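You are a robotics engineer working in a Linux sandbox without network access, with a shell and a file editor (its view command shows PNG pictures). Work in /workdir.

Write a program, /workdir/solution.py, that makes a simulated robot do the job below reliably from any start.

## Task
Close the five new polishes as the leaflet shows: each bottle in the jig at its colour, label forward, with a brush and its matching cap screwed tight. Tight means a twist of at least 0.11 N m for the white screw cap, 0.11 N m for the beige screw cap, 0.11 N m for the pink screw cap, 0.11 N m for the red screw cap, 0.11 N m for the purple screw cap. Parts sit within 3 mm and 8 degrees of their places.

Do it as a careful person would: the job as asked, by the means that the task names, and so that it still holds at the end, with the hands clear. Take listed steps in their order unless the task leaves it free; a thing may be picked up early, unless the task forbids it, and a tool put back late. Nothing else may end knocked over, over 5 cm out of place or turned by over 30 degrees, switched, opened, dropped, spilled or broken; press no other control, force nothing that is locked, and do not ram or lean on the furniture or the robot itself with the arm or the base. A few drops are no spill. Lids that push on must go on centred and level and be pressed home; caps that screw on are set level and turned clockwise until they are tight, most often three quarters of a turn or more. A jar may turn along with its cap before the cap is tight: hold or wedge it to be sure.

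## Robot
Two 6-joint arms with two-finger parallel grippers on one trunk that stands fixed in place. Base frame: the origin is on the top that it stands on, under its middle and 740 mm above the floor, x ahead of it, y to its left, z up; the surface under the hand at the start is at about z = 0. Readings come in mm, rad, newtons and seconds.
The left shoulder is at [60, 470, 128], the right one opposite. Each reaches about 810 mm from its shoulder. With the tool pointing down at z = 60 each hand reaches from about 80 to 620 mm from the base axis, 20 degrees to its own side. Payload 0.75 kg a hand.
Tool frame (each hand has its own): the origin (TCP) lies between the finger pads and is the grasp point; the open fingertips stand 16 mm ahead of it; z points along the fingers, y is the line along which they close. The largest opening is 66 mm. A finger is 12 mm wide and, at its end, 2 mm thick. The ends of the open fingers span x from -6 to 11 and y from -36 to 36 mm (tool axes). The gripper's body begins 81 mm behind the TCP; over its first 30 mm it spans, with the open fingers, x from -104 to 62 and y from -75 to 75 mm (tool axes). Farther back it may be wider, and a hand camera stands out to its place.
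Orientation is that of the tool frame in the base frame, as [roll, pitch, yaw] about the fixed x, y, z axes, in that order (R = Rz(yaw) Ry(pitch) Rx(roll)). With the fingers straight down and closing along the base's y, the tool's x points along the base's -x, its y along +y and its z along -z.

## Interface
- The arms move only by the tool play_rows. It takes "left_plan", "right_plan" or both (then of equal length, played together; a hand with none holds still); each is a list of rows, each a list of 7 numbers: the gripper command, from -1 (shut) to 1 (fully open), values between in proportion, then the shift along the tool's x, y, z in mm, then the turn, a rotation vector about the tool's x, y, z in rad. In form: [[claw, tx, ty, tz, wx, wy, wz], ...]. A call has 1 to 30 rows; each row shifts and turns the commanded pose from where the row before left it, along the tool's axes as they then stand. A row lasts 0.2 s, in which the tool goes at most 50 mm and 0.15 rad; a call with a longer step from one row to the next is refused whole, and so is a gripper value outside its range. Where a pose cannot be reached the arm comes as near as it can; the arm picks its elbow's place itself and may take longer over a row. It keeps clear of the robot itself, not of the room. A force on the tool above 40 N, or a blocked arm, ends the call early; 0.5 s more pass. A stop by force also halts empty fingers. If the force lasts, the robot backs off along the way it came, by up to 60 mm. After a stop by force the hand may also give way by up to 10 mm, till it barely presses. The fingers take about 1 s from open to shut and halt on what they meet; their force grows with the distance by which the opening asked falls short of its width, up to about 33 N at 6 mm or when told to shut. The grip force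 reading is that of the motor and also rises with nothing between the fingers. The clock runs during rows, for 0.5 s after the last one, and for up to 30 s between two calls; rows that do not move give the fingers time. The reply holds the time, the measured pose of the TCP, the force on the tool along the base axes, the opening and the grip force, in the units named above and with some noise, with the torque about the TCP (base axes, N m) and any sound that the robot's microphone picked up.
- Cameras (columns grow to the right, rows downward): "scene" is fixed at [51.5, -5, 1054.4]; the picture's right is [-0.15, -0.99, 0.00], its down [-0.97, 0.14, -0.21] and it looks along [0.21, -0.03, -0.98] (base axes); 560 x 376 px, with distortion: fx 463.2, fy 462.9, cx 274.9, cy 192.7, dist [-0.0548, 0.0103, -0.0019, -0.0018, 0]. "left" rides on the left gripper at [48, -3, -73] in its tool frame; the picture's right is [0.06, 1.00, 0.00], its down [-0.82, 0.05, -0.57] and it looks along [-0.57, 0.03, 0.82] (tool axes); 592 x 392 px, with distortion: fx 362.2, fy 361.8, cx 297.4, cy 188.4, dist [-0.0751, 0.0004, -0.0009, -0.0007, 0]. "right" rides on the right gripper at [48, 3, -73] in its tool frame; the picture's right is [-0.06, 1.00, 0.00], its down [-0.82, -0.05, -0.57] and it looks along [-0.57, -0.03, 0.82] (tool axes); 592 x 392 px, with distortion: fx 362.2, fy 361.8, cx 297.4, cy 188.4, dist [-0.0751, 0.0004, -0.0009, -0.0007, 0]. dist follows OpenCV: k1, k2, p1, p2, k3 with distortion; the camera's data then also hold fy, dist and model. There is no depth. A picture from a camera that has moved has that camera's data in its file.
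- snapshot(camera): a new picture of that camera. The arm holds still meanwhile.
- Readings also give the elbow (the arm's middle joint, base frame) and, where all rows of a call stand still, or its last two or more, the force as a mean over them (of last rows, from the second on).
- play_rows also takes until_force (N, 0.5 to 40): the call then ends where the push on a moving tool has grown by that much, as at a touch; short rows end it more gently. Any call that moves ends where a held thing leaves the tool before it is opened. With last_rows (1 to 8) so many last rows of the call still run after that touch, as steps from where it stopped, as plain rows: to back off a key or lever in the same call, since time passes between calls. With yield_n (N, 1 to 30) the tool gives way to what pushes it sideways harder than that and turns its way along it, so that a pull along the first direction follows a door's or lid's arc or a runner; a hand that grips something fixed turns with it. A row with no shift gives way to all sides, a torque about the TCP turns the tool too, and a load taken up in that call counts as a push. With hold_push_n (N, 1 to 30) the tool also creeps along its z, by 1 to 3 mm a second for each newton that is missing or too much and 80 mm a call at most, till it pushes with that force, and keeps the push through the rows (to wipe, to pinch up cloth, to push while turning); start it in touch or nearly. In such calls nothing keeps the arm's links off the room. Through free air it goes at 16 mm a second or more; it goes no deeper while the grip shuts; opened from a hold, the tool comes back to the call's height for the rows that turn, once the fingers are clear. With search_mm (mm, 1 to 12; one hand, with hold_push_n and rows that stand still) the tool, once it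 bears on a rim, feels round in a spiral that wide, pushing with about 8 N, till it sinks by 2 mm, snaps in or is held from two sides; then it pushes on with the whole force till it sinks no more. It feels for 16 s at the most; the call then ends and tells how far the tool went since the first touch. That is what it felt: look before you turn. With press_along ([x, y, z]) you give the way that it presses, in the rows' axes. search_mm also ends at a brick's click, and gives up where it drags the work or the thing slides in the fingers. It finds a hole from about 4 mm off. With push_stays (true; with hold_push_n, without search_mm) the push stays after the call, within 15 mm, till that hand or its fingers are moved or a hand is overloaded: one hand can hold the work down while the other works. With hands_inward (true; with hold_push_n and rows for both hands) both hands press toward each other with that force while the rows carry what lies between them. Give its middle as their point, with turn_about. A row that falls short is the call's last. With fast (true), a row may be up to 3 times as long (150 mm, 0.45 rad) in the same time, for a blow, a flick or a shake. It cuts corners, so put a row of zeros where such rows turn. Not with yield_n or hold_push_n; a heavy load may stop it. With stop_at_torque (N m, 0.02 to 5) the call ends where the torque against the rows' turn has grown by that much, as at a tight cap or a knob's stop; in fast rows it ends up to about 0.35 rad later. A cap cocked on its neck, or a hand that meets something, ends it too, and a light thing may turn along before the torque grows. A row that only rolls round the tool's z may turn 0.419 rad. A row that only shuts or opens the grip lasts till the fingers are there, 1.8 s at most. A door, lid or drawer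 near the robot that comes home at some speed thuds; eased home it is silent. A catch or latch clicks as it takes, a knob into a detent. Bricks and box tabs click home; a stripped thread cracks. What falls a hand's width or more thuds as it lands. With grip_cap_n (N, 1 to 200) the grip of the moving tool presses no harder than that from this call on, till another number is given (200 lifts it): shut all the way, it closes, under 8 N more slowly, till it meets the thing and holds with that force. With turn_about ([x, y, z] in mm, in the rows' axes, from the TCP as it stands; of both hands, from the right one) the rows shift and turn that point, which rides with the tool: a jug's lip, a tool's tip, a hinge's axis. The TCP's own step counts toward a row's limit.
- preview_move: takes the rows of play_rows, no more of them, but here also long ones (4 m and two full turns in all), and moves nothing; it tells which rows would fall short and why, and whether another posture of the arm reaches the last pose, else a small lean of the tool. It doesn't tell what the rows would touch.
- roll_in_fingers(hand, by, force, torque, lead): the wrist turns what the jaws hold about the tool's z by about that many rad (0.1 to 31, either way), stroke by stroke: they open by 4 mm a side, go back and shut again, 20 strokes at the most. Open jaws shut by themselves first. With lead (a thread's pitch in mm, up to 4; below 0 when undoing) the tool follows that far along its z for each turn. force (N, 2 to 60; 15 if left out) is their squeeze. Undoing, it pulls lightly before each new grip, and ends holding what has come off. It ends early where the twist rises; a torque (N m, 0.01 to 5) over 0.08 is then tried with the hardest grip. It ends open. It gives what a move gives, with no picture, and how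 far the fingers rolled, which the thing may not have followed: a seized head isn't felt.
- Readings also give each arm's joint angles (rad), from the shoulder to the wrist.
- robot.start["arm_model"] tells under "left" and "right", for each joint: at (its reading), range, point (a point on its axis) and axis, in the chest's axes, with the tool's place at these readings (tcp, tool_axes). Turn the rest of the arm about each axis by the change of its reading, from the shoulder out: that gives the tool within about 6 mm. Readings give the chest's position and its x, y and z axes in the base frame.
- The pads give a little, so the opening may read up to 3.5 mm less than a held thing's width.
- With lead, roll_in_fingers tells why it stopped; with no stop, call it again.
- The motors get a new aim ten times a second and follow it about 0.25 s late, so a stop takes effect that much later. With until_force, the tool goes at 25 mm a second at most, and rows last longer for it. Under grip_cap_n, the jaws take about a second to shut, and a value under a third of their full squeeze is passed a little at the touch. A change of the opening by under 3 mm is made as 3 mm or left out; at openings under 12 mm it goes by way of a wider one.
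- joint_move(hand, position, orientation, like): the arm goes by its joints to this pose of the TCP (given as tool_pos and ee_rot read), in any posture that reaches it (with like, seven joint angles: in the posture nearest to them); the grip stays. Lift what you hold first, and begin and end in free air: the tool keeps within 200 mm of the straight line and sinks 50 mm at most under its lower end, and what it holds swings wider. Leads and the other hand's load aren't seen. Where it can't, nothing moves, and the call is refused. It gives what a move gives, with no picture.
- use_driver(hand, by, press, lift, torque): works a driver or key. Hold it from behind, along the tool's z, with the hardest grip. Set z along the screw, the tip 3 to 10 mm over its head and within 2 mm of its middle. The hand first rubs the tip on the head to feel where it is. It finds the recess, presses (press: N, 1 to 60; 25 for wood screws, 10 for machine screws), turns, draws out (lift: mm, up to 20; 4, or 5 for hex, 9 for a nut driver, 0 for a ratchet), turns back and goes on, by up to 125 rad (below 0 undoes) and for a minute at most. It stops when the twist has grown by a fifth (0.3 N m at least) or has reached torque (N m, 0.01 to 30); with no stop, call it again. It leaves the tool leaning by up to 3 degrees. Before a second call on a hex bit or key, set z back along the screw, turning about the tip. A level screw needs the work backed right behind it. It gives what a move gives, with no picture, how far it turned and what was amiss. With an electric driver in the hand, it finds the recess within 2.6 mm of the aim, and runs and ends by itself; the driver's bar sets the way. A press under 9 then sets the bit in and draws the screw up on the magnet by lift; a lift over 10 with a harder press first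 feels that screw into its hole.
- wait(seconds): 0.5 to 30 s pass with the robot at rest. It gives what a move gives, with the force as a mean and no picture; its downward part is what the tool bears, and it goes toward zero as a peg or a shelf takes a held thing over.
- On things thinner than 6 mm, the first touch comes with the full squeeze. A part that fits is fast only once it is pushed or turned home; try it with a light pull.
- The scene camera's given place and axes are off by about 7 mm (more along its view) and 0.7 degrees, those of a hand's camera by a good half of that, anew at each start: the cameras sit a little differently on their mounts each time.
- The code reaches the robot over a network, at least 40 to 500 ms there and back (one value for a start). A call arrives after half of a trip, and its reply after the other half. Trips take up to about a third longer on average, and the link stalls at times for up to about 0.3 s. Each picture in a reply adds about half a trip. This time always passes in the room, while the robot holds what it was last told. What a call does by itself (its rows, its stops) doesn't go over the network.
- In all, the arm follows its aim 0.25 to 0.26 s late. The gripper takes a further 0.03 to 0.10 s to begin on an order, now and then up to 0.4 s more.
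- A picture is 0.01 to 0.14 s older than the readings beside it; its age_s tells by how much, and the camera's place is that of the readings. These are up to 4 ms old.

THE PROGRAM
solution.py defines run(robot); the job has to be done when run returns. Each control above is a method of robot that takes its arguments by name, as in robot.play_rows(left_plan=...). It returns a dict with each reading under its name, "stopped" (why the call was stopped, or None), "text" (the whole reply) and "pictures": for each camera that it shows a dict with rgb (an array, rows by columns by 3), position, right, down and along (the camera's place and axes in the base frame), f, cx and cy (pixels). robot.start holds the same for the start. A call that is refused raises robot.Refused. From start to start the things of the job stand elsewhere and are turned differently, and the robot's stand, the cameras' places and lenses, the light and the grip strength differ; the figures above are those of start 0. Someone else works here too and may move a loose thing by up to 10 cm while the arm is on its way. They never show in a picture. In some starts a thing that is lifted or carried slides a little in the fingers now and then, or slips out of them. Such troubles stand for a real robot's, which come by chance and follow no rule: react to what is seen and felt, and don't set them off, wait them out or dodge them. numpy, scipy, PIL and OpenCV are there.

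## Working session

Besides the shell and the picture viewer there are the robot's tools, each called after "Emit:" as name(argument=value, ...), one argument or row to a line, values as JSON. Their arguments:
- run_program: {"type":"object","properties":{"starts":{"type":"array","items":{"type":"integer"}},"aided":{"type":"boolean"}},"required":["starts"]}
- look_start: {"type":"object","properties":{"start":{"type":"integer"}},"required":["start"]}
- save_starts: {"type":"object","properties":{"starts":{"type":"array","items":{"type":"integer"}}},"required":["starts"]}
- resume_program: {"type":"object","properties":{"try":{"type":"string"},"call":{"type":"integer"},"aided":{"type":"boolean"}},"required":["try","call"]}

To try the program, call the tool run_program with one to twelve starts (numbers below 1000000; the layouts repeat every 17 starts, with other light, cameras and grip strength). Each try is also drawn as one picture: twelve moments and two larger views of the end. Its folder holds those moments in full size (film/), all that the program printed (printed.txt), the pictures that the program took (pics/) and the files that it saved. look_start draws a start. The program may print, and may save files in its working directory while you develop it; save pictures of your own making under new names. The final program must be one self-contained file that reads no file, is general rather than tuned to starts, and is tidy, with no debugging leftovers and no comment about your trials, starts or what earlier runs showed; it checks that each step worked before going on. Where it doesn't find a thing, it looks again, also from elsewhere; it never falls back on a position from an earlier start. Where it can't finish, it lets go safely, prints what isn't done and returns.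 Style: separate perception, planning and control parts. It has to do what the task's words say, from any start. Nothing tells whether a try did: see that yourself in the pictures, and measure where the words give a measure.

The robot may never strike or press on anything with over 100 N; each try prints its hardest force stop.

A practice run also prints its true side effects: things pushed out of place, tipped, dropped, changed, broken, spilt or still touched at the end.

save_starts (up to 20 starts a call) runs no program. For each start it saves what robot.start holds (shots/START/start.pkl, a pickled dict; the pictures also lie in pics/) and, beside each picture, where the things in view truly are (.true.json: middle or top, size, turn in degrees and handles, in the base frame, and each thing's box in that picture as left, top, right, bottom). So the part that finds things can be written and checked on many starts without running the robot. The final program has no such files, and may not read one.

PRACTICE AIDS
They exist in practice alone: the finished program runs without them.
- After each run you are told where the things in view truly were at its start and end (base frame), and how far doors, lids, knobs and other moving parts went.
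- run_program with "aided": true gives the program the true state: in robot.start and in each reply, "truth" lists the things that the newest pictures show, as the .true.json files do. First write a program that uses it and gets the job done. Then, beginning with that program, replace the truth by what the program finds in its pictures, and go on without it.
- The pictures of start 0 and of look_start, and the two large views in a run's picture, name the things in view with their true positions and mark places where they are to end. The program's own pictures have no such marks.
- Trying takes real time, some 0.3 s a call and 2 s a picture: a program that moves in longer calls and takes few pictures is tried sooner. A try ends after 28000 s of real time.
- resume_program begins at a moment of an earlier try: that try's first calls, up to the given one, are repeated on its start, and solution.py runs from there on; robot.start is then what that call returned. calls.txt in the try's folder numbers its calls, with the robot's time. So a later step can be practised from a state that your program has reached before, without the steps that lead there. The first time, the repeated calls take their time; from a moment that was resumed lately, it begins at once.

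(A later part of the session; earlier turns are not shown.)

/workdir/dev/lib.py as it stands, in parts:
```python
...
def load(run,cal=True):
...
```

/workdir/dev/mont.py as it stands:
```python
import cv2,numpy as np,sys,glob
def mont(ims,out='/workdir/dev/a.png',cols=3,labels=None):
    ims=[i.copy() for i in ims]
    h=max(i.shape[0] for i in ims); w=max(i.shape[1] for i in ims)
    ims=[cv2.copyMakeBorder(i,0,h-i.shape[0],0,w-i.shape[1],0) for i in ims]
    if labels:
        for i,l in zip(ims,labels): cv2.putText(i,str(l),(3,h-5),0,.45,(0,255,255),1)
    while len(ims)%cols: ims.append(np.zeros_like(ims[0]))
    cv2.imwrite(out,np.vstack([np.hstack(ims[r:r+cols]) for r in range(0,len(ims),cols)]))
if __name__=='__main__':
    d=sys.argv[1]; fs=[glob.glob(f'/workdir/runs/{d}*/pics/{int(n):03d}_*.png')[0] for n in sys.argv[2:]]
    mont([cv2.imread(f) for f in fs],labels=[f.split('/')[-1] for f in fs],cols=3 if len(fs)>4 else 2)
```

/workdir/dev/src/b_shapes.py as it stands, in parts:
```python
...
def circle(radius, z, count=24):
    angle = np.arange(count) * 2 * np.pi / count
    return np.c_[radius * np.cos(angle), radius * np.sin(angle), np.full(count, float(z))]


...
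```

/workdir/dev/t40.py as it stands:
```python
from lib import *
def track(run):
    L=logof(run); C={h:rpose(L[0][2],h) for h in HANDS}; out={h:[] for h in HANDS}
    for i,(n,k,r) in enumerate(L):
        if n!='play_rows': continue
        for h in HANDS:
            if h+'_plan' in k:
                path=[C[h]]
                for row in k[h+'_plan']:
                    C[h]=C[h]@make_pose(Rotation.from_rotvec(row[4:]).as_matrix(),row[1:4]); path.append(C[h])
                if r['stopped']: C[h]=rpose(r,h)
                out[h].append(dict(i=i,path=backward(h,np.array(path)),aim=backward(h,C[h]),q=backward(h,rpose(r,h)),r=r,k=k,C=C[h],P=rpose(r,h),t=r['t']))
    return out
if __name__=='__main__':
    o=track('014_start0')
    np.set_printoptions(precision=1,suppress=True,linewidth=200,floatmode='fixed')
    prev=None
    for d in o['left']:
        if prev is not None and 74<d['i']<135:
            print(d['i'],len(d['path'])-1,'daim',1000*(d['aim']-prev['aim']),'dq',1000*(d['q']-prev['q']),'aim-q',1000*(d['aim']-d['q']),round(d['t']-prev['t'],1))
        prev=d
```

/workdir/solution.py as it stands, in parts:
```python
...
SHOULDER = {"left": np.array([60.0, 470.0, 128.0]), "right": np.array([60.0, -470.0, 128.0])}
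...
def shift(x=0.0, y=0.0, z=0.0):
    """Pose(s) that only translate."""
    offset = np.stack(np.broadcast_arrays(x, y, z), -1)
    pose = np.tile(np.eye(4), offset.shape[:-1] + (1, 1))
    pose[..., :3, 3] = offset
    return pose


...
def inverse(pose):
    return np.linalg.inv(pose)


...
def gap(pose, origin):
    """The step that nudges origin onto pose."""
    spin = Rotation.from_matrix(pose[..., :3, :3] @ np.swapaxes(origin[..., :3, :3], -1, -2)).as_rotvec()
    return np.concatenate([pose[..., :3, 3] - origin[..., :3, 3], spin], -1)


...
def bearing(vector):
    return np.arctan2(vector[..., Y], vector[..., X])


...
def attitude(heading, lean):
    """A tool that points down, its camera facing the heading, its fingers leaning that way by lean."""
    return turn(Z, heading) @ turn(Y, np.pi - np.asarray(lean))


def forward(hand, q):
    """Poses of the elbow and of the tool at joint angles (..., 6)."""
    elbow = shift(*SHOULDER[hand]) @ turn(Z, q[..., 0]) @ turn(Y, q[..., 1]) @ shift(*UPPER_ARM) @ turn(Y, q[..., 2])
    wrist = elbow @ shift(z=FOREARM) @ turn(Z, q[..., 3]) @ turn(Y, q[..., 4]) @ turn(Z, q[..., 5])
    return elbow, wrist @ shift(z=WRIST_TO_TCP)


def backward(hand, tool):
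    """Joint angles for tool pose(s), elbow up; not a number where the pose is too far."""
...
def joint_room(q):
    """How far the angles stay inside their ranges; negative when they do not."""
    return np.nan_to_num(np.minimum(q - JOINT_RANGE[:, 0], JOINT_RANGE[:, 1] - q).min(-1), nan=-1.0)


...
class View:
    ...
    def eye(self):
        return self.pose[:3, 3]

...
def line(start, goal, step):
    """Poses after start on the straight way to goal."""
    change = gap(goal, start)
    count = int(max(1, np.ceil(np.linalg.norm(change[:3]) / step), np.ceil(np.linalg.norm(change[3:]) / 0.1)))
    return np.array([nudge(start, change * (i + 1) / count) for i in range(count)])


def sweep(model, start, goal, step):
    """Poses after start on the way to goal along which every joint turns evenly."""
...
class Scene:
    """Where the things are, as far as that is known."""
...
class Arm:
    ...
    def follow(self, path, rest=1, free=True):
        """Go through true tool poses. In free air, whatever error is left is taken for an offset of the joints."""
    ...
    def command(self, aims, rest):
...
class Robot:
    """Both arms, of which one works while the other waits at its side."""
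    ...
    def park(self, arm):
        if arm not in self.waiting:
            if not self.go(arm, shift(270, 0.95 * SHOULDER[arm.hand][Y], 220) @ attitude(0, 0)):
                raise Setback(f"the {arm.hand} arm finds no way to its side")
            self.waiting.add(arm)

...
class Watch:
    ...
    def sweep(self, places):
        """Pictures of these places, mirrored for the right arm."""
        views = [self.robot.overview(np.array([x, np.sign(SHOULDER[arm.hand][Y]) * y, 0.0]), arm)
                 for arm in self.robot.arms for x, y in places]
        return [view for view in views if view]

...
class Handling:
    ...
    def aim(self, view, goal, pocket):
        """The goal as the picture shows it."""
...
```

```bash
cd /workdir/dev; python - <<'E'
from t40 import *
o=track('014_start0')
for d in o['right']:
    if 641<d['i']<680: print(d['i'],'aim',d['aim'],'q',d['q'],d['r']['right_tool_pos'],d['C'][:3,3],d['r']['right_force'],d['r']['text'].split('\n')[-1][:200])
print([d for d in o['right'] if d['i']==653][0]['r']['text'])
E
```

```text
642 aim [ 0.91 -0.37  2.38 -0.06  1.21  2.84] q [ 0.9  -0.38  2.37 -0.06  1.21  2.83] [195.2, -315.4, 105.8] [ 194.1  -315.78  103.82] [0.7, 2.6, -0.7] chest axes: [[1.0, 0.0, 0.0], [0.0, 1.0, 0.0], [0.0, 0.0, 1.0]]
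644 aim [ 0.17 -0.44  2.65  0.4   1.19  1.3 ] q [ 0.35 -0.43  2.58  0.29  1.2   1.67] [178.1, -370.7, 73.4] [ 169.82 -378.04   64.34] [4.3, 1.1, 0.1] chest axes: [[1.0, 0.0, 0.0], [0.0, 1.0, 0.0], [0.0, 0.0, 1.0]]
645 aim [ 0.17 -0.44  2.65  0.4   1.19  1.3 ] q [ 0.35 -0.43  2.58  0.29  1.2   1.66] [178.2, -371.2, 73.3] [ 169.82 -378.04   64.34] [0.8, 1.2, 0.4] chest axes: [[1.0, 0.0, 0.0], [0.0, 1.0, 0.0], [0.0, 0.0, 1.0]]
647 aim [ 0.03 -0.29  2.73  0.5   1.09  0.92] q [ 0.31 -0.42  2.61  0.32  1.17  1.57] [174.5, -373.7, 65.0] [ 161.63 -382.3    31.51] [1.0, 0.7, 2.8] chest axes: [[1.0, 0.0, 0.0], [0.0, 1.0, 0.0], [0.0, 0.0, 1.0]]
648 aim [-0.05 -0.14  2.77  0.58  1.01  0.64] q [ 0.31 -0.42  2.61  0.32  1.17  1.57] [174.3, -373.7, 64.9] [ 158.3  -381.29   10.04] [0.0, -0.1, 3.1] chest axes: [[1.0, 0.0, 0.0], [0.0, 1.0, 0.0], [0.0, 0.0, 1.0]]
649 aim [-0.1   0.04  2.78  0.68  0.94  0.35] q [ 0.31 -0.42  2.61  0.32  1.17  1.57] [174.2, -373.8, 64.8] [ 155.27 -378.16  -11.13] [-0.2, -0.5, 2.9] chest axes: [[1.0, 0.0, 0.0], [0.0, 1.0, 0.0], [0.0, 0.0, 1.0]]
650 aim [-0.14  0.24  2.77  0.78  0.89  0.07] q [ 0.31 -0.42  2.61  0.32  1.17  1.57] [174.0, -373.8, 64.6] [ 152.3  -372.87  -31.76] [0.2, 0.1, 3.1] chest axes: [[1.0, 0.0, 0.0], [0.0, 1.0, 0.0], [0.0, 0.0, 1.0]]
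651 aim [-0.15  0.43  2.73  0.87  0.87 -0.17] q [ 0.31 -0.42  2.61  0.32  1.17  1.57] [174.0, -373.8, 64.5] [ 149.35 -365.62  -51.54] [-0.8, -0.7, 2.4] chest axes: [[1.0, 0.0, 0.0], [0.0, 1.0, 0.0], [0.0, 0.0, 1.0]]
652 aim [-0.14  0.61  2.68  0.95  0.87 -0.39] q [ 0.31 -0.42  2.61  0.32  1.17  1.57] [173.9, -373.9, 64.4] [ 146.15 -356.48  -70.38] [0.9, 0.0, 3.0] chest axes: [[1.0, 0.0, 0.0], [0.0, 1.0, 0.0], [0.0, 0.0, 1.0]]
653 aim [-0.11  0.77  2.61  1.    0.91 -0.56] q [ 0.31 -0.42  2.61  0.32  1.17  1.57] [174.0, -373.9, 64.0] [ 142.63 -345.53  -88.01] [-1.2, -1.0, 2.1] chest axes: [[1.0, 0.0, 0.0], [0.0, 1.0, 0.0], [0.0, 0.0, 1.0]]
655 aim [ 0.    0.97  2.51  1.12  0.97 -0.74] q [ 0.31 -0.42  2.61  0.32  1.17  1.57] [174.1, -373.8, 64.0] [ 135.6  -321.06 -115.5 ] [0.3, 0.0, 2.4] chest axes: [[1.0, 0.0, 0.0], [0.0, 1.0, 0.0], [0.0, 0.0, 1.0]]
656 aim [ 0.15  1.12  2.4   1.21  1.08 -0.87] q [ 0.31 -0.42  2.61  0.32  1.17  1.57] [174.0, -373.8, 63.9] [ 126.87 -293.43 -138.99] [-0.1, -0.2, 2.0] chest axes: [[1.0, 0.0, 0.0], [0.0, 1.0, 0.0], [0.0, 0.0, 1.0]]
657 aim [ 0.31  1.25  2.28  1.3   1.2  -0.96] q [ 0.31 -0.42  2.61  0.32  1.17  1.57] [174.0, -373.9, 63.8] [ 116.44 -263.85 -158.98] [-1.1, -0.1, 2.5] chest axes: [[1.0, 0.0, 0.0], [0.0, 1.0, 0.0], [0.0, 0.0, 1.0]]
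658 aim [ 0.48  1.35  2.15  1.37  1.33 -1.01] q [ 0.31 -0.42  2.61  0.32  1.17  1.57] [173.9, -373.9, 63.7] [ 104.07 -232.91 -175.27] [-0.6, 0.1, 1.1] chest axes: [[1.0, 0.0, 0.0], [0.0, 1.0, 0.0], [0.0, 0.0, 1.0]]
659 aim [ 0.65  1.42  2.02  1.44  1.46 -1.04] q [ 0.31 -0.42  2.61  0.32  1.17  1.57] [173.8, -373.9, 63.7] [  89.79 -201.18 -187.77] [-0.2, 0.2, 2.3] chest axes: [[1.0, 0.0, 0.0], [0.0, 1.0, 0.0], [0.0, 0.0, 1.0]]
660 aim [ 0.8   1.48  1.88  1.5   1.57 -1.06] q [ 0.31 -0.42  2.61  0.32  1.17  1.57] [173.8, -373.9, 63.6] [  73.52 -169.13 -196.43] [-0.9, -0.6, 2.2] chest axes: [[1.0, 0.0, 0.0], [0.0, 1.0, 0.0], [0.0, 0.0, 1.0]]
661 aim [ 0.94  1.53  1.73  1.57  1.65 -1.06] q [ 0.31 -0.42  2.61  0.32  1.17  1.57] [173.7, -373.9, 63.5] [  55.23 -137.48 -201.29] [0.7, 0.3, 1.6] chest axes: [[1.0, 0.0, 0.0], [0.0, 1.0, 0.0], [0.0, 0.0, 1.0]]
662 aim [ 1.09  1.57  1.57  1.64  1.72 -1.05] q [ 0.31 -0.42  2.61  0.32  1.17  1.57] [173.7, -373.9, 63.5] [  31.29 -100.94 -202.69] [0.3, 0.6, 2.3] chest axes: [[1.0, 0.0, 0.0], [0.0, 1.0, 0.0], [0.0, 0.0, 1.0]]
663 aim [ 1.21  1.6   1.41  1.7   1.75 -1.02] q [ 0.31 -0.42  2.61  0.32  1.17  1.57] [173.5, -374.1, 63.5] [   4.77  -66.6  -198.78] [-0.7, 0.7, 2.0] chest axes: [[1.0, 0.0, 0.0], [0.0, 1.0, 0.0], [0.0, 0.0, 1.0]]
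664 aim [ 1.31  1.63  1.23  1.75  1.78 -1.  ] q [ 0.31 -0.42  2.61  0.32  1.17  1.57] [173.5, -374.1, 63.5] [ -23.96  -34.9  -190.76] [0.4, 0.3, 1.8] chest axes: [[1.0, 0.0, 0.0], [0.0, 1.0, 0.0], [0.0, 0.0, 1.0]]
665 aim [ 1.4   1.67  1.04  1.79  1.78 -0.96] q [ 0.31 -0.42  2.61  0.32  1.17  1.57] [173.5, -374.2, 63.4] [ -54.75   -6.38 -179.2 ] [-0.2, -0.1, 1.9] chest axes: [[1.0, 0.0, 0.0], [0.0, 1.0, 0.0], [0.0, 0.0, 1.0]]
666 aim [ 1.48  1.72  0.82  1.81  1.77 -0.91] q [ 0.31 -0.42  2.62  0.32  1.17  1.57] [173.4, -374.2, 63.4] [ -87.35   18.3  -164.55] [-0.7, 0.1, 1.3] chest axes: [[1.0, 0.0, 0.0], [0.0, 1.0, 0.0], [0.0, 0.0, 1.0]]
667 aim [ 1.55  1.82  0.5   1.84  1.74 -0.81] q [ 0.31 -0.42  2.62  0.32  1.17  1.57] [173.4, -374.2, 63.3] [-121.5    38.79 -147.25] [-0.8, 0.1, 0.9] chest axes: [[1.0, 0.0, 0.0], [0.0, 1.0, 0.0], [0.0, 0.0, 1.0]]
668 aim [1.62  nan  nan  nan  nan  nan] q [ 0.31 -0.42  2.62  0.32  1.17  1.57] [173.4, -374.2, 63.3] [-156.88   54.69 -127.95] [-1.0, -0.2, 1.0] chest axes: [[1.0, 0.0, 0.0], [0.0, 1.0, 0.0], [0.0, 0.0, 1.0]]
669 aim [1.52  nan  nan  nan  nan  nan] q [ 0.29 -0.56  2.47  0.3   1.42  1.64] [174.9, -375.0, 124.4] [-101.49   43.61 -161.19] [0.5, 0.8, -4.4] chest axes: [[1.0, 0.0, 0.0], [0.0, 1.0, 0.0], [0.0, 0.0, 1.0]]
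670 aim [1.62  nan  nan  nan  nan  nan] q [ 0.2  -0.47  2.61  0.36  1.24  1.41] [173.1, -379.2, 77.1] [-157.19   61.02 -132.06] [1.2, -0.2, 3.3] chest axes: [[1.0, 0.0, 0.0], [0.0, 1.0, 0.0], [0.0, 0.0, 1.0]]
672 aim [1.67  nan  nan  nan  nan  nan] q [ 0.2  -0.47  2.61  0.36  1.24  1.41] [172.7, -379.4, 76.3] [-186.53   66.97 -116.51] [1.4, -0.9, 2.8] chest axes: [[1.0, 0.0, 0.0], [0.0, 1.0, 0.0], [0.0, 0.0, 1.0]]
673 aim [1.72  nan  nan  nan  nan  nan] q [ 0.2  -0.47  2.61  0.36  1.24  1.41] [172.6, -379.4, 76.2] [-214.93   71.35 -100.55] [0.8, 0.3, 3.2] chest axes: [[1.0, 0.0, 0.0], [0.0, 1.0, 0.0], [0.0, 0.0, 1.0]]
674 aim [1.77  nan  nan  nan  nan  nan] q [ 0.2  -0.47  2.61  0.36  1.24  1.41] [172.4, -379.4, 76.1] [-243.3    74.69  -84.53] [0.2, -0.5, 2.8] chest axes: [[1.0, 0.0, 0.0], [0.0, 1.0, 0.0], [0.0, 0.0, 1.0]]
675 aim [1.81  nan  nan  nan  nan  nan] q [ 0.2  -0.47  2.61  0.36  1.24  1.41] [172.3, -379.4, 76.0] [-271.59   76.98  -68.39] [0.4, 0.1, 3.1] chest axes: [[1.0, 0.0, 0.0], [0.0, 1.0, 0.0], [0.0, 0.0, 1.0]]
676 aim [1.85  nan  nan  nan  nan  nan] q [ 0.2  -0.47  2.62  0.36  1.24  1.41] [172.2, -379.4, 75.9] [-299.8    78.23  -52.22] [0.1, -0.5, 2.4] chest axes: [[1.0, 0.0, 0.0], [0.0, 1.0, 0.0], [0.0, 0.0, 1.0]]
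677 aim [1.89  nan  nan  nan  nan  nan] q [ 0.2  -0.47  2.62  0.36  1.24  1.41] [172.2, -379.3, 75.7] [-327.92   78.43  -36.05] [-0.2, 0.1, 1.1] chest axes: [[1.0, 0.0, 0.0], [0.0, 1.0, 0.0], [0.0, 0.0, 1.0]]
678 aim [1.93  nan  nan  nan  nan  nan] q [ 0.2  -0.47  2.62  0.36  1.24  1.41] [172.1, -379.3, 75.6] [-355.88   77.7   -20.02] [-0.3, 0.4, 2.0] chest axes: [[1.0, 0.0, 0.0], [0.0, 1.0, 0.0], [0.0, 0.0, 1.0]]
t: 1049.9
left_tool_pos: [268.5, 435.9, 220.4]
left_ee_rot: [-3.048, 0.002, 3.119]
left_force: [-0.8, 0.1, -0.4]
left_moment: [0.01, -0.02, -0.02]
left_opening: 37.5
left_grasp_force: 0.1
left_joint angles: [0.073, -0.497, 0.0, 2.072, 0.094, 1.562, 0.049]
left_elbow: [-30.7, 477.2, 420.2]
right_tool_pos: [174.0, -373.9, 64.0]
right_ee_rot: [-2.897, -0.255, 1.688]
right_force: [-1.2, -1.0, 2.1]
right_moment: [-0.09, 0.14, 0.07]
right_opening: 30.9
right_grasp_force: 0.0
right_joint angles: [0.307, -0.421, 0.0, 2.613, 0.316, 1.169, 1.573]
right_elbow: [-5.0, -491.1, 426.0]
right hand out of reach, approached as far as the arm can: row 1 (row 1: the arm would meet the robot's body; short by 21.0 mm and 0.122 rad)
right joints allow a turn about the tool's z of: [1.396, 0.0]
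chest position: [-0.1, -0.3, 128.1]
chest axes: [[1.0, 0.0, 0.0], [0.0, 1.0, 0.0], [0.0, 0.0, 1.0]]
```

View /workdir/runs/014_start0/film.png

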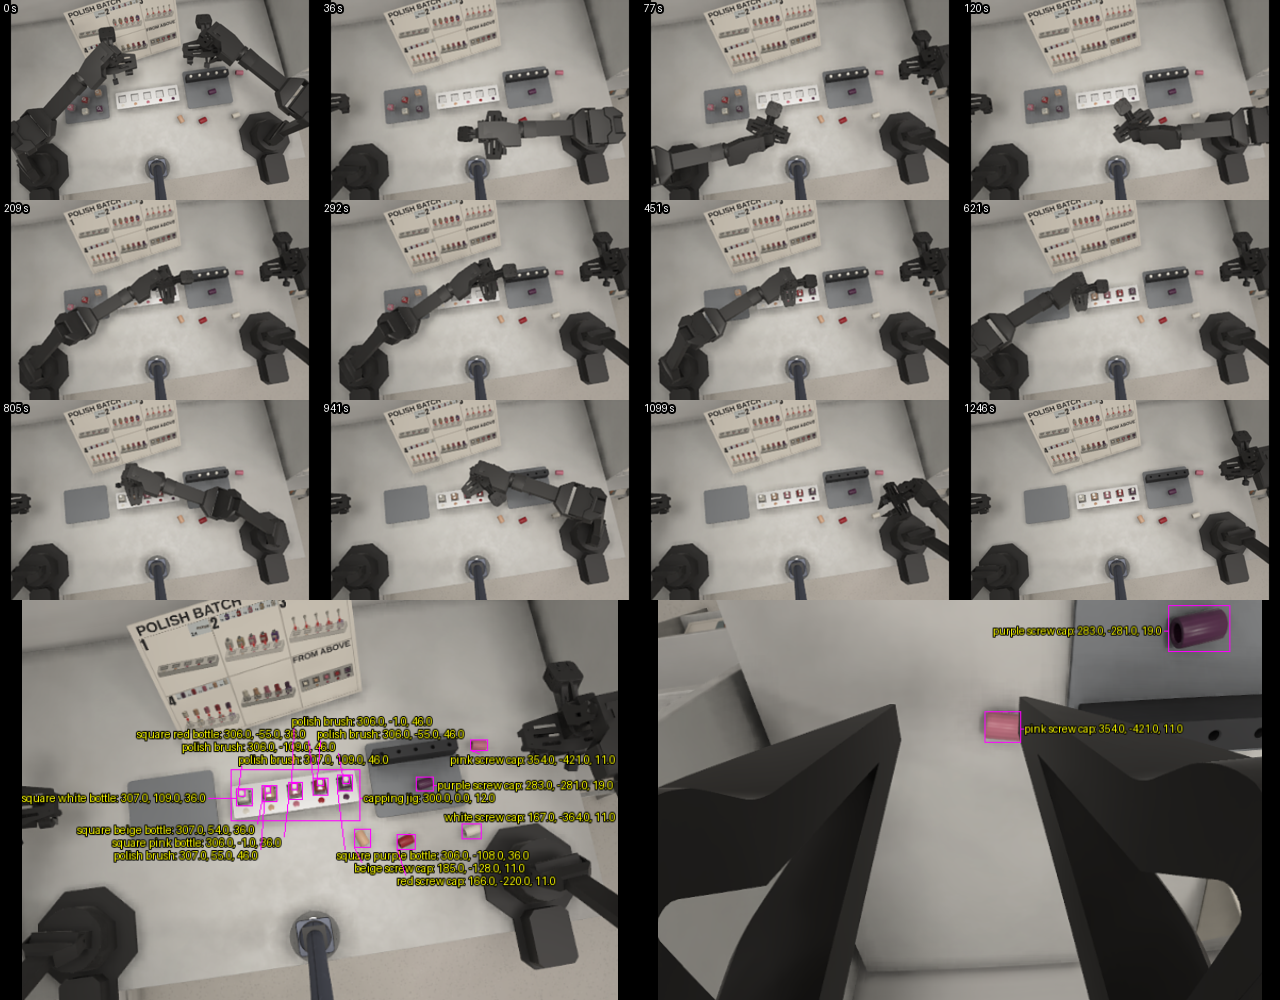

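```bash
cd /workdir/dev; cat > exp1.py <<'E'

def run(robot):
    import pickle
    out=[]
    scene=Scene(); R=Robot(robot,scene)
    for a in R.arms: R.park(a)
    arm=R.arms[1]
    def stair(arm,tag):
        for j,step in ((1,0.004),(2,0.004),(4,0.002),(3,0.002),(0,0.001)):
            for d in [1]*7+[-1]*14+[0,0]+[1]*14+[0,0]+[-1]*7 if j in (1,2) else [1]*5+[-1]*10+[1]*5:
                e=np.zeros(6); e[j]=d*step
                arm.command([arm.aim,arm.aim+e],2)
                out.append(('stair',tag,j,d,arm.aim.copy(),arm.q,dict(arm.reply,pictures=None)))
    if robot.start['right_tool_pos'][0]>355 and robot.start['right_tool_pos'][0]<362:
        for tag,p in (('far',(300,100,110)),('mid',(280,-130,110)),('near',(220,-330,110))):
            g=shift(*p)@attitude(bearing(np.array(p)-SHOULDER['right']),0.2)
            arm.follow(sweep(arm.model,arm.pose,shift(z=50)@g,30),2); arm.follow(line(arm.pose,g,10),2)
            stair(arm,tag)
    else:
        rng=np.random.default_rng(1)
        g=shift(230,-300,200)@attitude(0.5,0)
        arm.follow(sweep(arm.model,arm.pose,g,30),2)
        n=0
        while n<1100:
            if n%3<2: a=rng.uniform(-0.3,1.9); r=rng.uniform(105,230); p=SHOULDER['right']*[1,1,0]+[r*np.cos(a),r*np.sin(a),rng.uniform(10,40)]
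            else: a=rng.uniform(-1.8,1.0); r=rng.uniform(55,180); p=np.array([r*np.cos(a),r*np.sin(a),rng.uniform(10,40)])
            t=shift(*p)@attitude(rng.uniform(-np.pi,np.pi),rng.uniform(-0.9,0.9))
            q=backward('right',t)
            if joint_room(q)<0.02 or joint_room(backward('right',shift(z=150)@t))<0: continue
            path=forward('right',np.linspace(arm.aim,backward('right',shift(z=150)@t),8))[1]
            poses=np.concatenate([path,[shift(z=h)@t for h in (100,60,30,0)]])
            steps=gap(inverse(poses[:-1])@poses[1:],np.eye(4))
            try: r=robot.preview_move(right_plan=[[-0.05,*map(float,s)] for s in steps])
            except robot.Refused as e: r={'text':'REFUSED '+str(e)}
            out.append(('preview',t,q,{k:v for k,v in r.items() if k!='pictures'})); n+=1
    pickle.dump(out,open('exp.pkl','wb'))
E
(cat src/[a-i]_*.py; echo 'def say(*a): pass'; cat exp1.py) > ../solution.py; python -c "
import pickle
for s in range(4): print(pickle.load(open(f'/workdir/shots/{s}/start.pkl','rb'))['right_tool_pos'])"
```

```text
[359.4, -211.7, 217.6]
[364.6, -201.4, 217.4]
[272.8, -93.2, 261.5]
[330.9, -120.2, 216.7]
```

Emit:
run_program(
  starts=[0,1],
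  aided=true,
)

```text
start 0: the program crashed; ended at 7 s after 2 calls; force stops 0; side effects: none; picture: runs/015_start0/film.png
truly, at the start (base frame, mm): capping jig middle [300.0, 0.0, 12.0], turned -90.0 degrees; square white bottle middle [274.0, 268.0, 34.0], turned -90.0 degrees; polish brush middle [353.0, -194.0, 38.0], turned -90.0 degrees; square beige bottle middle [346.0, 206.0, 34.0], turned -90.0 degrees; polish brush middle [353.0, -231.0, 38.0], turned -90.0 degrees; square pink bottle middle [299.0, 327.0, 34.0], turned -11.0 degrees; polish brush middle [353.0, -268.0, 38.0], turned -90.0 degrees; square red bottle middle [322.0, 264.0, 34.0], turned -15.0 degrees; polish brush middle [353.0, -305.0, 38.0], turned -90.0 degrees; square purple bottle middle [274.0, 206.0, 34.0], turned -90.0 degrees; polish brush middle [353.0, -342.0, 38.0], turned -90.0 degrees; white screw cap middle [167.0, -364.0, 11.0], turned 11.0 degrees; beige screw cap middle [185.0, -128.0, 11.0], turned 110.0 degrees; pink screw cap middle [354.0, -421.0, 11.0], turned 170.0 degrees; red screw cap middle [166.0, -220.0, 11.0], turned 17.0 degrees; purple screw cap middle [283.0, -280.0, 19.0], turned 10.0 degrees
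truly, at the end (base frame, mm): capping jig middle [300.0, 0.0, 12.0], turned -90.0 degrees; square white bottle middle [274.0, 268.0, 34.0], turned -90.0 degrees; polish brush middle [353.0, -194.0, 38.0], turned -90.0 degrees; square beige bottle middle [346.0, 206.0, 34.0], turned -90.0 degrees; polish brush middle [353.0, -231.0, 38.0], turned -90.0 degrees; square pink bottle middle [299.0, 327.0, 34.0], turned -11.0 degrees; polish brush middle [353.0, -268.0, 38.0], turned -90.0 degrees; square red bottle middle [322.0, 264.0, 34.0], turned -15.0 degrees; polish brush middle [353.0, -305.0, 38.0], turned -90.0 degrees; square purple bottle middle [274.0, 206.0, 34.0], turned -90.0 degrees; polish brush middle [353.0, -342.0, 38.0], turned -90.0 degrees; white screw cap middle [167.0, -364.0, 11.0], turned 11.0 degrees; beige screw cap middle [185.0, -128.0, 11.0], turned 110.0 degrees; pink screw cap middle [354.0, -421.0, 11.0], turned 170.0 degrees; red screw cap middle [166.0, -220.0, 11.0], turned 17.0 degrees; purple screw cap middle [283.0, -280.0, 19.0], turned 10.0 degrees
Traceback (most recent call last):
  File "solution.py", line 1648, in run
    arm.follow(sweep(arm.model,arm.pose,shift(z=50)@g,30),2); arm.follow(line(arm.pose,g,10),2)
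    ~~~~~~~~~~^^^^^^^^^^^^^^^^^^^^^^^^^^^^^^^^^^^^^^^^^^^^^^
  File "solution.py", line 1119, in follow
    raise Setback("a pose is out of reach")
<run_path>.Setback: a pose is out of reach

start 1: the program ran to its end; ended at 395 s after 1103 calls; force stops 0; side effects: none; picture: runs/015_start1/film.png
truly, at the start (base frame, mm): capping jig middle [300.0, 0.0, 12.0], turned -90.0 degrees; square white bottle middle [273.0, 267.0, 34.0], turned -80.0 degrees; polish brush middle [353.0, -194.0, 38.0], turned -90.0 degrees; square beige bottle middle [355.0, 219.0, 34.0], turned -80.0 degrees; polish brush middle [353.0, -231.0, 38.0], turned -90.0 degrees; square pink bottle middle [262.0, 329.0, 34.0], turned -80.0 degrees; polish brush middle [353.0, -268.0, 38.0], turned -90.0 degrees; square red bottle middle [319.0, 296.0, 34.0], turned 64.0 degrees; polish brush middle [353.0, -305.0, 38.0], turned -90.0 degrees; square purple bottle middle [284.0, 206.0, 34.0], turned -80.0 degrees; polish brush middle [353.0, -342.0, 38.0], turned -90.0 degrees; white screw cap middle [195.0, -306.0, 11.0], turned -176.0 degrees; beige screw cap middle [214.0, -179.0, 16.0], turned 169.0 degrees; pink screw cap middle [187.0, -362.0, 11.0], turned -67.0 degrees; red screw cap middle [276.0, -178.0, 19.0], turned 51.0 degrees; purple screw cap middle [305.0, -232.0, 19.0], turned -74.0 degrees
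truly, at the end (base frame, mm): capping jig middle [300.0, 0.0, 12.0], turned -90.0 degrees; square white bottle middle [273.0, 267.0, 34.0], turned -80.0 degrees; polish brush middle [353.0, -194.0, 38.0], turned -90.0 degrees; square beige bottle middle [355.0, 219.0, 34.0], turned -80.0 degrees; polish brush middle [353.0, -231.0, 38.0], turned -90.0 degrees; square pink bottle middle [262.0, 329.0, 34.0], turned -80.0 degrees; polish brush middle [353.0, -268.0, 38.0], turned -90.0 degrees; square red bottle middle [319.0, 296.0, 34.0], turned 64.0 degrees; polish brush middle [353.0, -305.0, 38.0], turned -90.0 degrees; square purple bottle middle [284.0, 206.0, 34.0], turned -80.0 degrees; polish brush middle [353.0, -342.0, 38.0], turned -90.0 degrees; white screw cap middle [195.0, -306.0, 11.0], turned -176.0 degrees; beige screw cap middle [214.0, -179.0, 16.0], turned 169.0 degrees; pink screw cap middle [187.0, -362.0, 11.0], turned -67.0 degrees; red screw cap middle [276.0, -178.0, 19.0], turned 51.0 degrees; purple screw cap middle [305.0, -232.0, 19.0], turned -74.0 degrees
```

```bash
cd /workdir/dev; sed -i "s/('far',(300,100,110))/('far',(300,60,90))/; s/shift(z=50)@g,30/shift(z=40)@g,30/" exp1.py; (cat src/[a-i]_*.py; echo 'def say(*a): pass'; cat exp1.py) > ../solution.py; python - <<'E'
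from lib import *
import re,collections
D=pickle.load(open('../runs/015_start1/exp.pkl','rb'))
print(D[0][3].keys())
for d in D[:8]: print(d[1][:3,3],d[2],d[3]['text'],'\n')
c=collections.Counter(re.sub(r'[-0-9.]+','#',d[3]['text'])[:200] for d in D)
for k,v in c.most_common(12): print(v,k)
E
```

```text
dict_keys(['stopped', 'text', 'every row is in reach', 'truth'])
[ 211.7  -305.45   14.32] [ 1.12 -0.15  2.6  -0.52  0.72 -1.29] every row is in reach 

[ 228.28 -346.96   22.28] [0.5  0.37 2.09 0.14 1.53 0.12] every row is in reach 

[ 61.9  -36.29  22.09] [ 1.63  0.25  2.05 -0.33  0.46 -2.52] right hand would fall short: row 10, 11 (row 10: the arm would meet the robot's body; short by 30.0 mm and 0.0 rad; no clear posture reaches the last pose from here) 

[  90.56 -333.32   24.56] [ 0.59  0.05  2.61  0.54  1.23 -2.81] right hand would fall short: row 10, 11 (row 10: the arm would meet the robot's body; short by 30.0 mm and 0.0 rad; no clear posture reaches the last pose from here; it does with the tool turned by [-0.297, -0.349, 0.262] rad about the base axes) 

[ 140.16 -381.4    28.7 ] [ 0.51 -0.69  2.88  0.24  0.9  -1.37] right hand would fall short: row 9, 10, 11 (row 9: the arm would meet the robot's body; short by 8.0 mm and 0.0 rad; no clear posture reaches the last pose from here) 

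[43.1  41.67 25.86] [1.32 0.68 1.44 0.87 1.19 1.17] right hand would fall short: row 9, 10, 11 (row 9: the arm would meet the robot's body; short by 11.0 mm and 0.0 rad; no clear posture reaches the last pose from here) 

[ 153.91 -280.4    27.79] [ 1.29  0.18  2.22 -0.2   1.33  2.91] every row is in reach 

[ 133.09 -280.2    15.75] [ 1.44  0.14  2.31 -0.25  1.21 -0.31] every row is in reach 

621 every row is in reach
141 right hand would fall short: row #, #, # (row #: the arm would meet the robot's body; short by # mm and # rad; no clear posture reaches the last pose from here)
89 right hand would fall short: row #, # (row #: the arm would meet the robot's body; short by # mm and # rad; no clear posture reaches the last pose from here; it does with the tool turned by [#, #, #] 
87 right hand would fall short: row # (row #: the arm would meet the robot's body; short by # mm and # rad; no clear posture reaches the last pose from here; it does with the tool turned by [#, #, #] rad
51 right hand would fall short: row #, # (row #: the arm would meet the robot's body; short by # mm and # rad; no clear posture reaches the last pose from here)
30 right hand would fall short: row #, #, # (row #: the arm would meet the robot's body; short by # mm and # rad; no clear posture reaches the last pose from here; it does with the tool turned by [#, #, 
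16 right hand would fall short: row #, #, #, #, # (row #: the arm would meet the robot's body; short by # mm and # rad; no clear posture reaches the last pose from here)
15 right hand would fall short: row #, #, #, #, # (row #: the arm would meet the robot's body; short by # mm and # rad; no clear posture reaches the last pose from here; it does with the tool turned by [
13 right hand would fall short: row #, #, #, # (row #: the arm would meet the robot's body; short by # mm and # rad; no clear posture reaches the last pose from here)
7 right hand would fall short: row #, #, #, #, #, # (row #: the arm would meet the robot's body; short by # mm and # rad; no clear posture reaches the last pose from here)
7 right hand would fall short: row #, #, #, # (row #: the arm would meet the robot's body; short by # mm and # rad; no clear posture reaches the last pose from here; it does with the tool turned by [#, 
7 right hand would fall short: row # (row #: the arm would meet the robot's body; short by # mm and # rad; no clear posture reaches the last pose from here)
```

Emit:
run_program(
  starts=[0],
  aided=true,
)

```text
start 0: the program ran to its end; ended at 655 s after 464 calls; force stops 0; side effects: none; picture: runs/016_start0/film.png
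truly, at the start (base frame, mm): capping jig middle [300.0, 0.0, 12.0], turned -90.0 degrees; square white bottle middle [274.0, 268.0, 34.0], turned -90.0 degrees; polish brush middle [353.0, -194.0, 38.0], turned -90.0 degrees; square beige bottle middle [346.0, 206.0, 34.0], turned -90.0 degrees; polish brush middle [353.0, -231.0, 38.0], turned -90.0 degrees; square pink bottle middle [299.0, 327.0, 34.0], turned -11.0 degrees; polish brush middle [353.0, -268.0, 38.0], turned -90.0 degrees; square red bottle middle [322.0, 264.0, 34.0], turned -15.0 degrees; polish brush middle [353.0, -305.0, 38.0], turned -90.0 degrees; square purple bottle middle [274.0, 206.0, 34.0], turned -90.0 degrees; polish brush middle [353.0, -342.0, 38.0], turned -90.0 degrees; white screw cap middle [167.0, -364.0, 11.0], turned 11.0 degrees; beige screw cap middle [185.0, -128.0, 11.0], turned 110.0 degrees; pink screw cap middle [354.0, -421.0, 11.0], turned 170.0 degrees; red screw cap middle [166.0, -220.0, 11.0], turned 17.0 degrees; purple screw cap middle [283.0, -280.0, 19.0], turned 10.0 degrees
truly, at the end (base frame, mm): capping jig middle [300.0, 0.0, 12.0], turned -90.0 degrees; square white bottle middle [274.0, 268.0, 34.0], turned -90.0 degrees; polish brush middle [353.0, -194.0, 38.0], turned -90.0 degrees; square beige bottle middle [346.0, 206.0, 34.0], turned -90.0 degrees; polish brush middle [353.0, -231.0, 38.0], turned -90.0 degrees; square pink bottle middle [299.0, 327.0, 34.0], turned -11.0 degrees; polish brush middle [353.0, -268.0, 38.0], turned -90.0 degrees; square red bottle middle [322.0, 264.0, 34.0], turned -15.0 degrees; polish brush middle [353.0, -305.0, 38.0], turned -90.0 degrees; square purple bottle middle [274.0, 206.0, 34.0], turned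 -90.0 degrees; polish brush middle [353.0, -342.0, 38.0], turned -90.0 degrees; white screw cap middle [167.0, -364.0, 11.0], turned 11.0 degrees; beige screw cap middle [185.0, -128.0, 11.0], turned 110.0 degrees; pink screw cap middle [354.0, -421.0, 11.0], turned 170.0 degrees; red screw cap middle [166.0, -220.0, 11.0], turned 17.0 degrees; purple screw cap middle [283.0, -280.0, 19.0], turned 10.0 degrees
```

```bash
cd /workdir/dev; cat > plot.py <<'E'
import numpy as np,cv2
def plot(series,w=520,h=230,title=''):
    im=np.full((h,w,3),255,np.uint8); allv=np.concatenate([np.asarray(s,float) for s in series]); lo,hi=np.nanmin(allv),np.nanmax(allv)
    for s,c in zip(series,[(0,0,0),(0,0,255),(255,0,0),(0,160,0),(200,0,200)]):
        s=np.asarray(s,float); p=np.c_[np.linspace(30,w-5,len(s)),h-10-(s-lo)/(hi-lo+1e-9)*(h-30)].astype(np.int32)
        cv2.polylines(im,[p],False,c,1,cv2.LINE_AA)
        for u in p: cv2.circle(im,tuple(u),1,c,-1)
    cv2.putText(im,f'{title} [{lo:.1f},{hi:.1f}]',(5,13),0,0.45,(0,0,0),1); return im
E
python - <<'E'
from lib import *
from plot import plot
D=pickle.load(open('../runs/016_start0/exp.pkl','rb'))
rows=[]
for j in (1,2,4,3,0):
    row=[]
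    for tag in ('far','mid','near'):
        S=[d for d in D if d[1]==tag and d[2]==j]
        a=np.array([d[4][j] for d in S]); q=np.array([d[5][j] for d in S]); r=np.array([np.delete(d[6]['right_joint angles'],2)[j] for d in S])
        row.append(plot([1000*(a-a[0]),1000*(q-a[0]),1000*(r-a[0])],title=f'{tag} j{j+1}'))
    rows.append(np.hstack(row))
cv2.imwrite('/tmp/a.png',np.vstack(rows))
for tag in ('far','mid','near'): print([d for d in D if d[1]==tag][0][5])
E
```

```text
[ 1.15  0.73  0.94 -0.01  1.27 -0.  ]
[ 1.    0.1   1.87 -0.    0.98  0.  ]
[ 0.72 -0.55  2.5  -0.01  1.    0.01]
```

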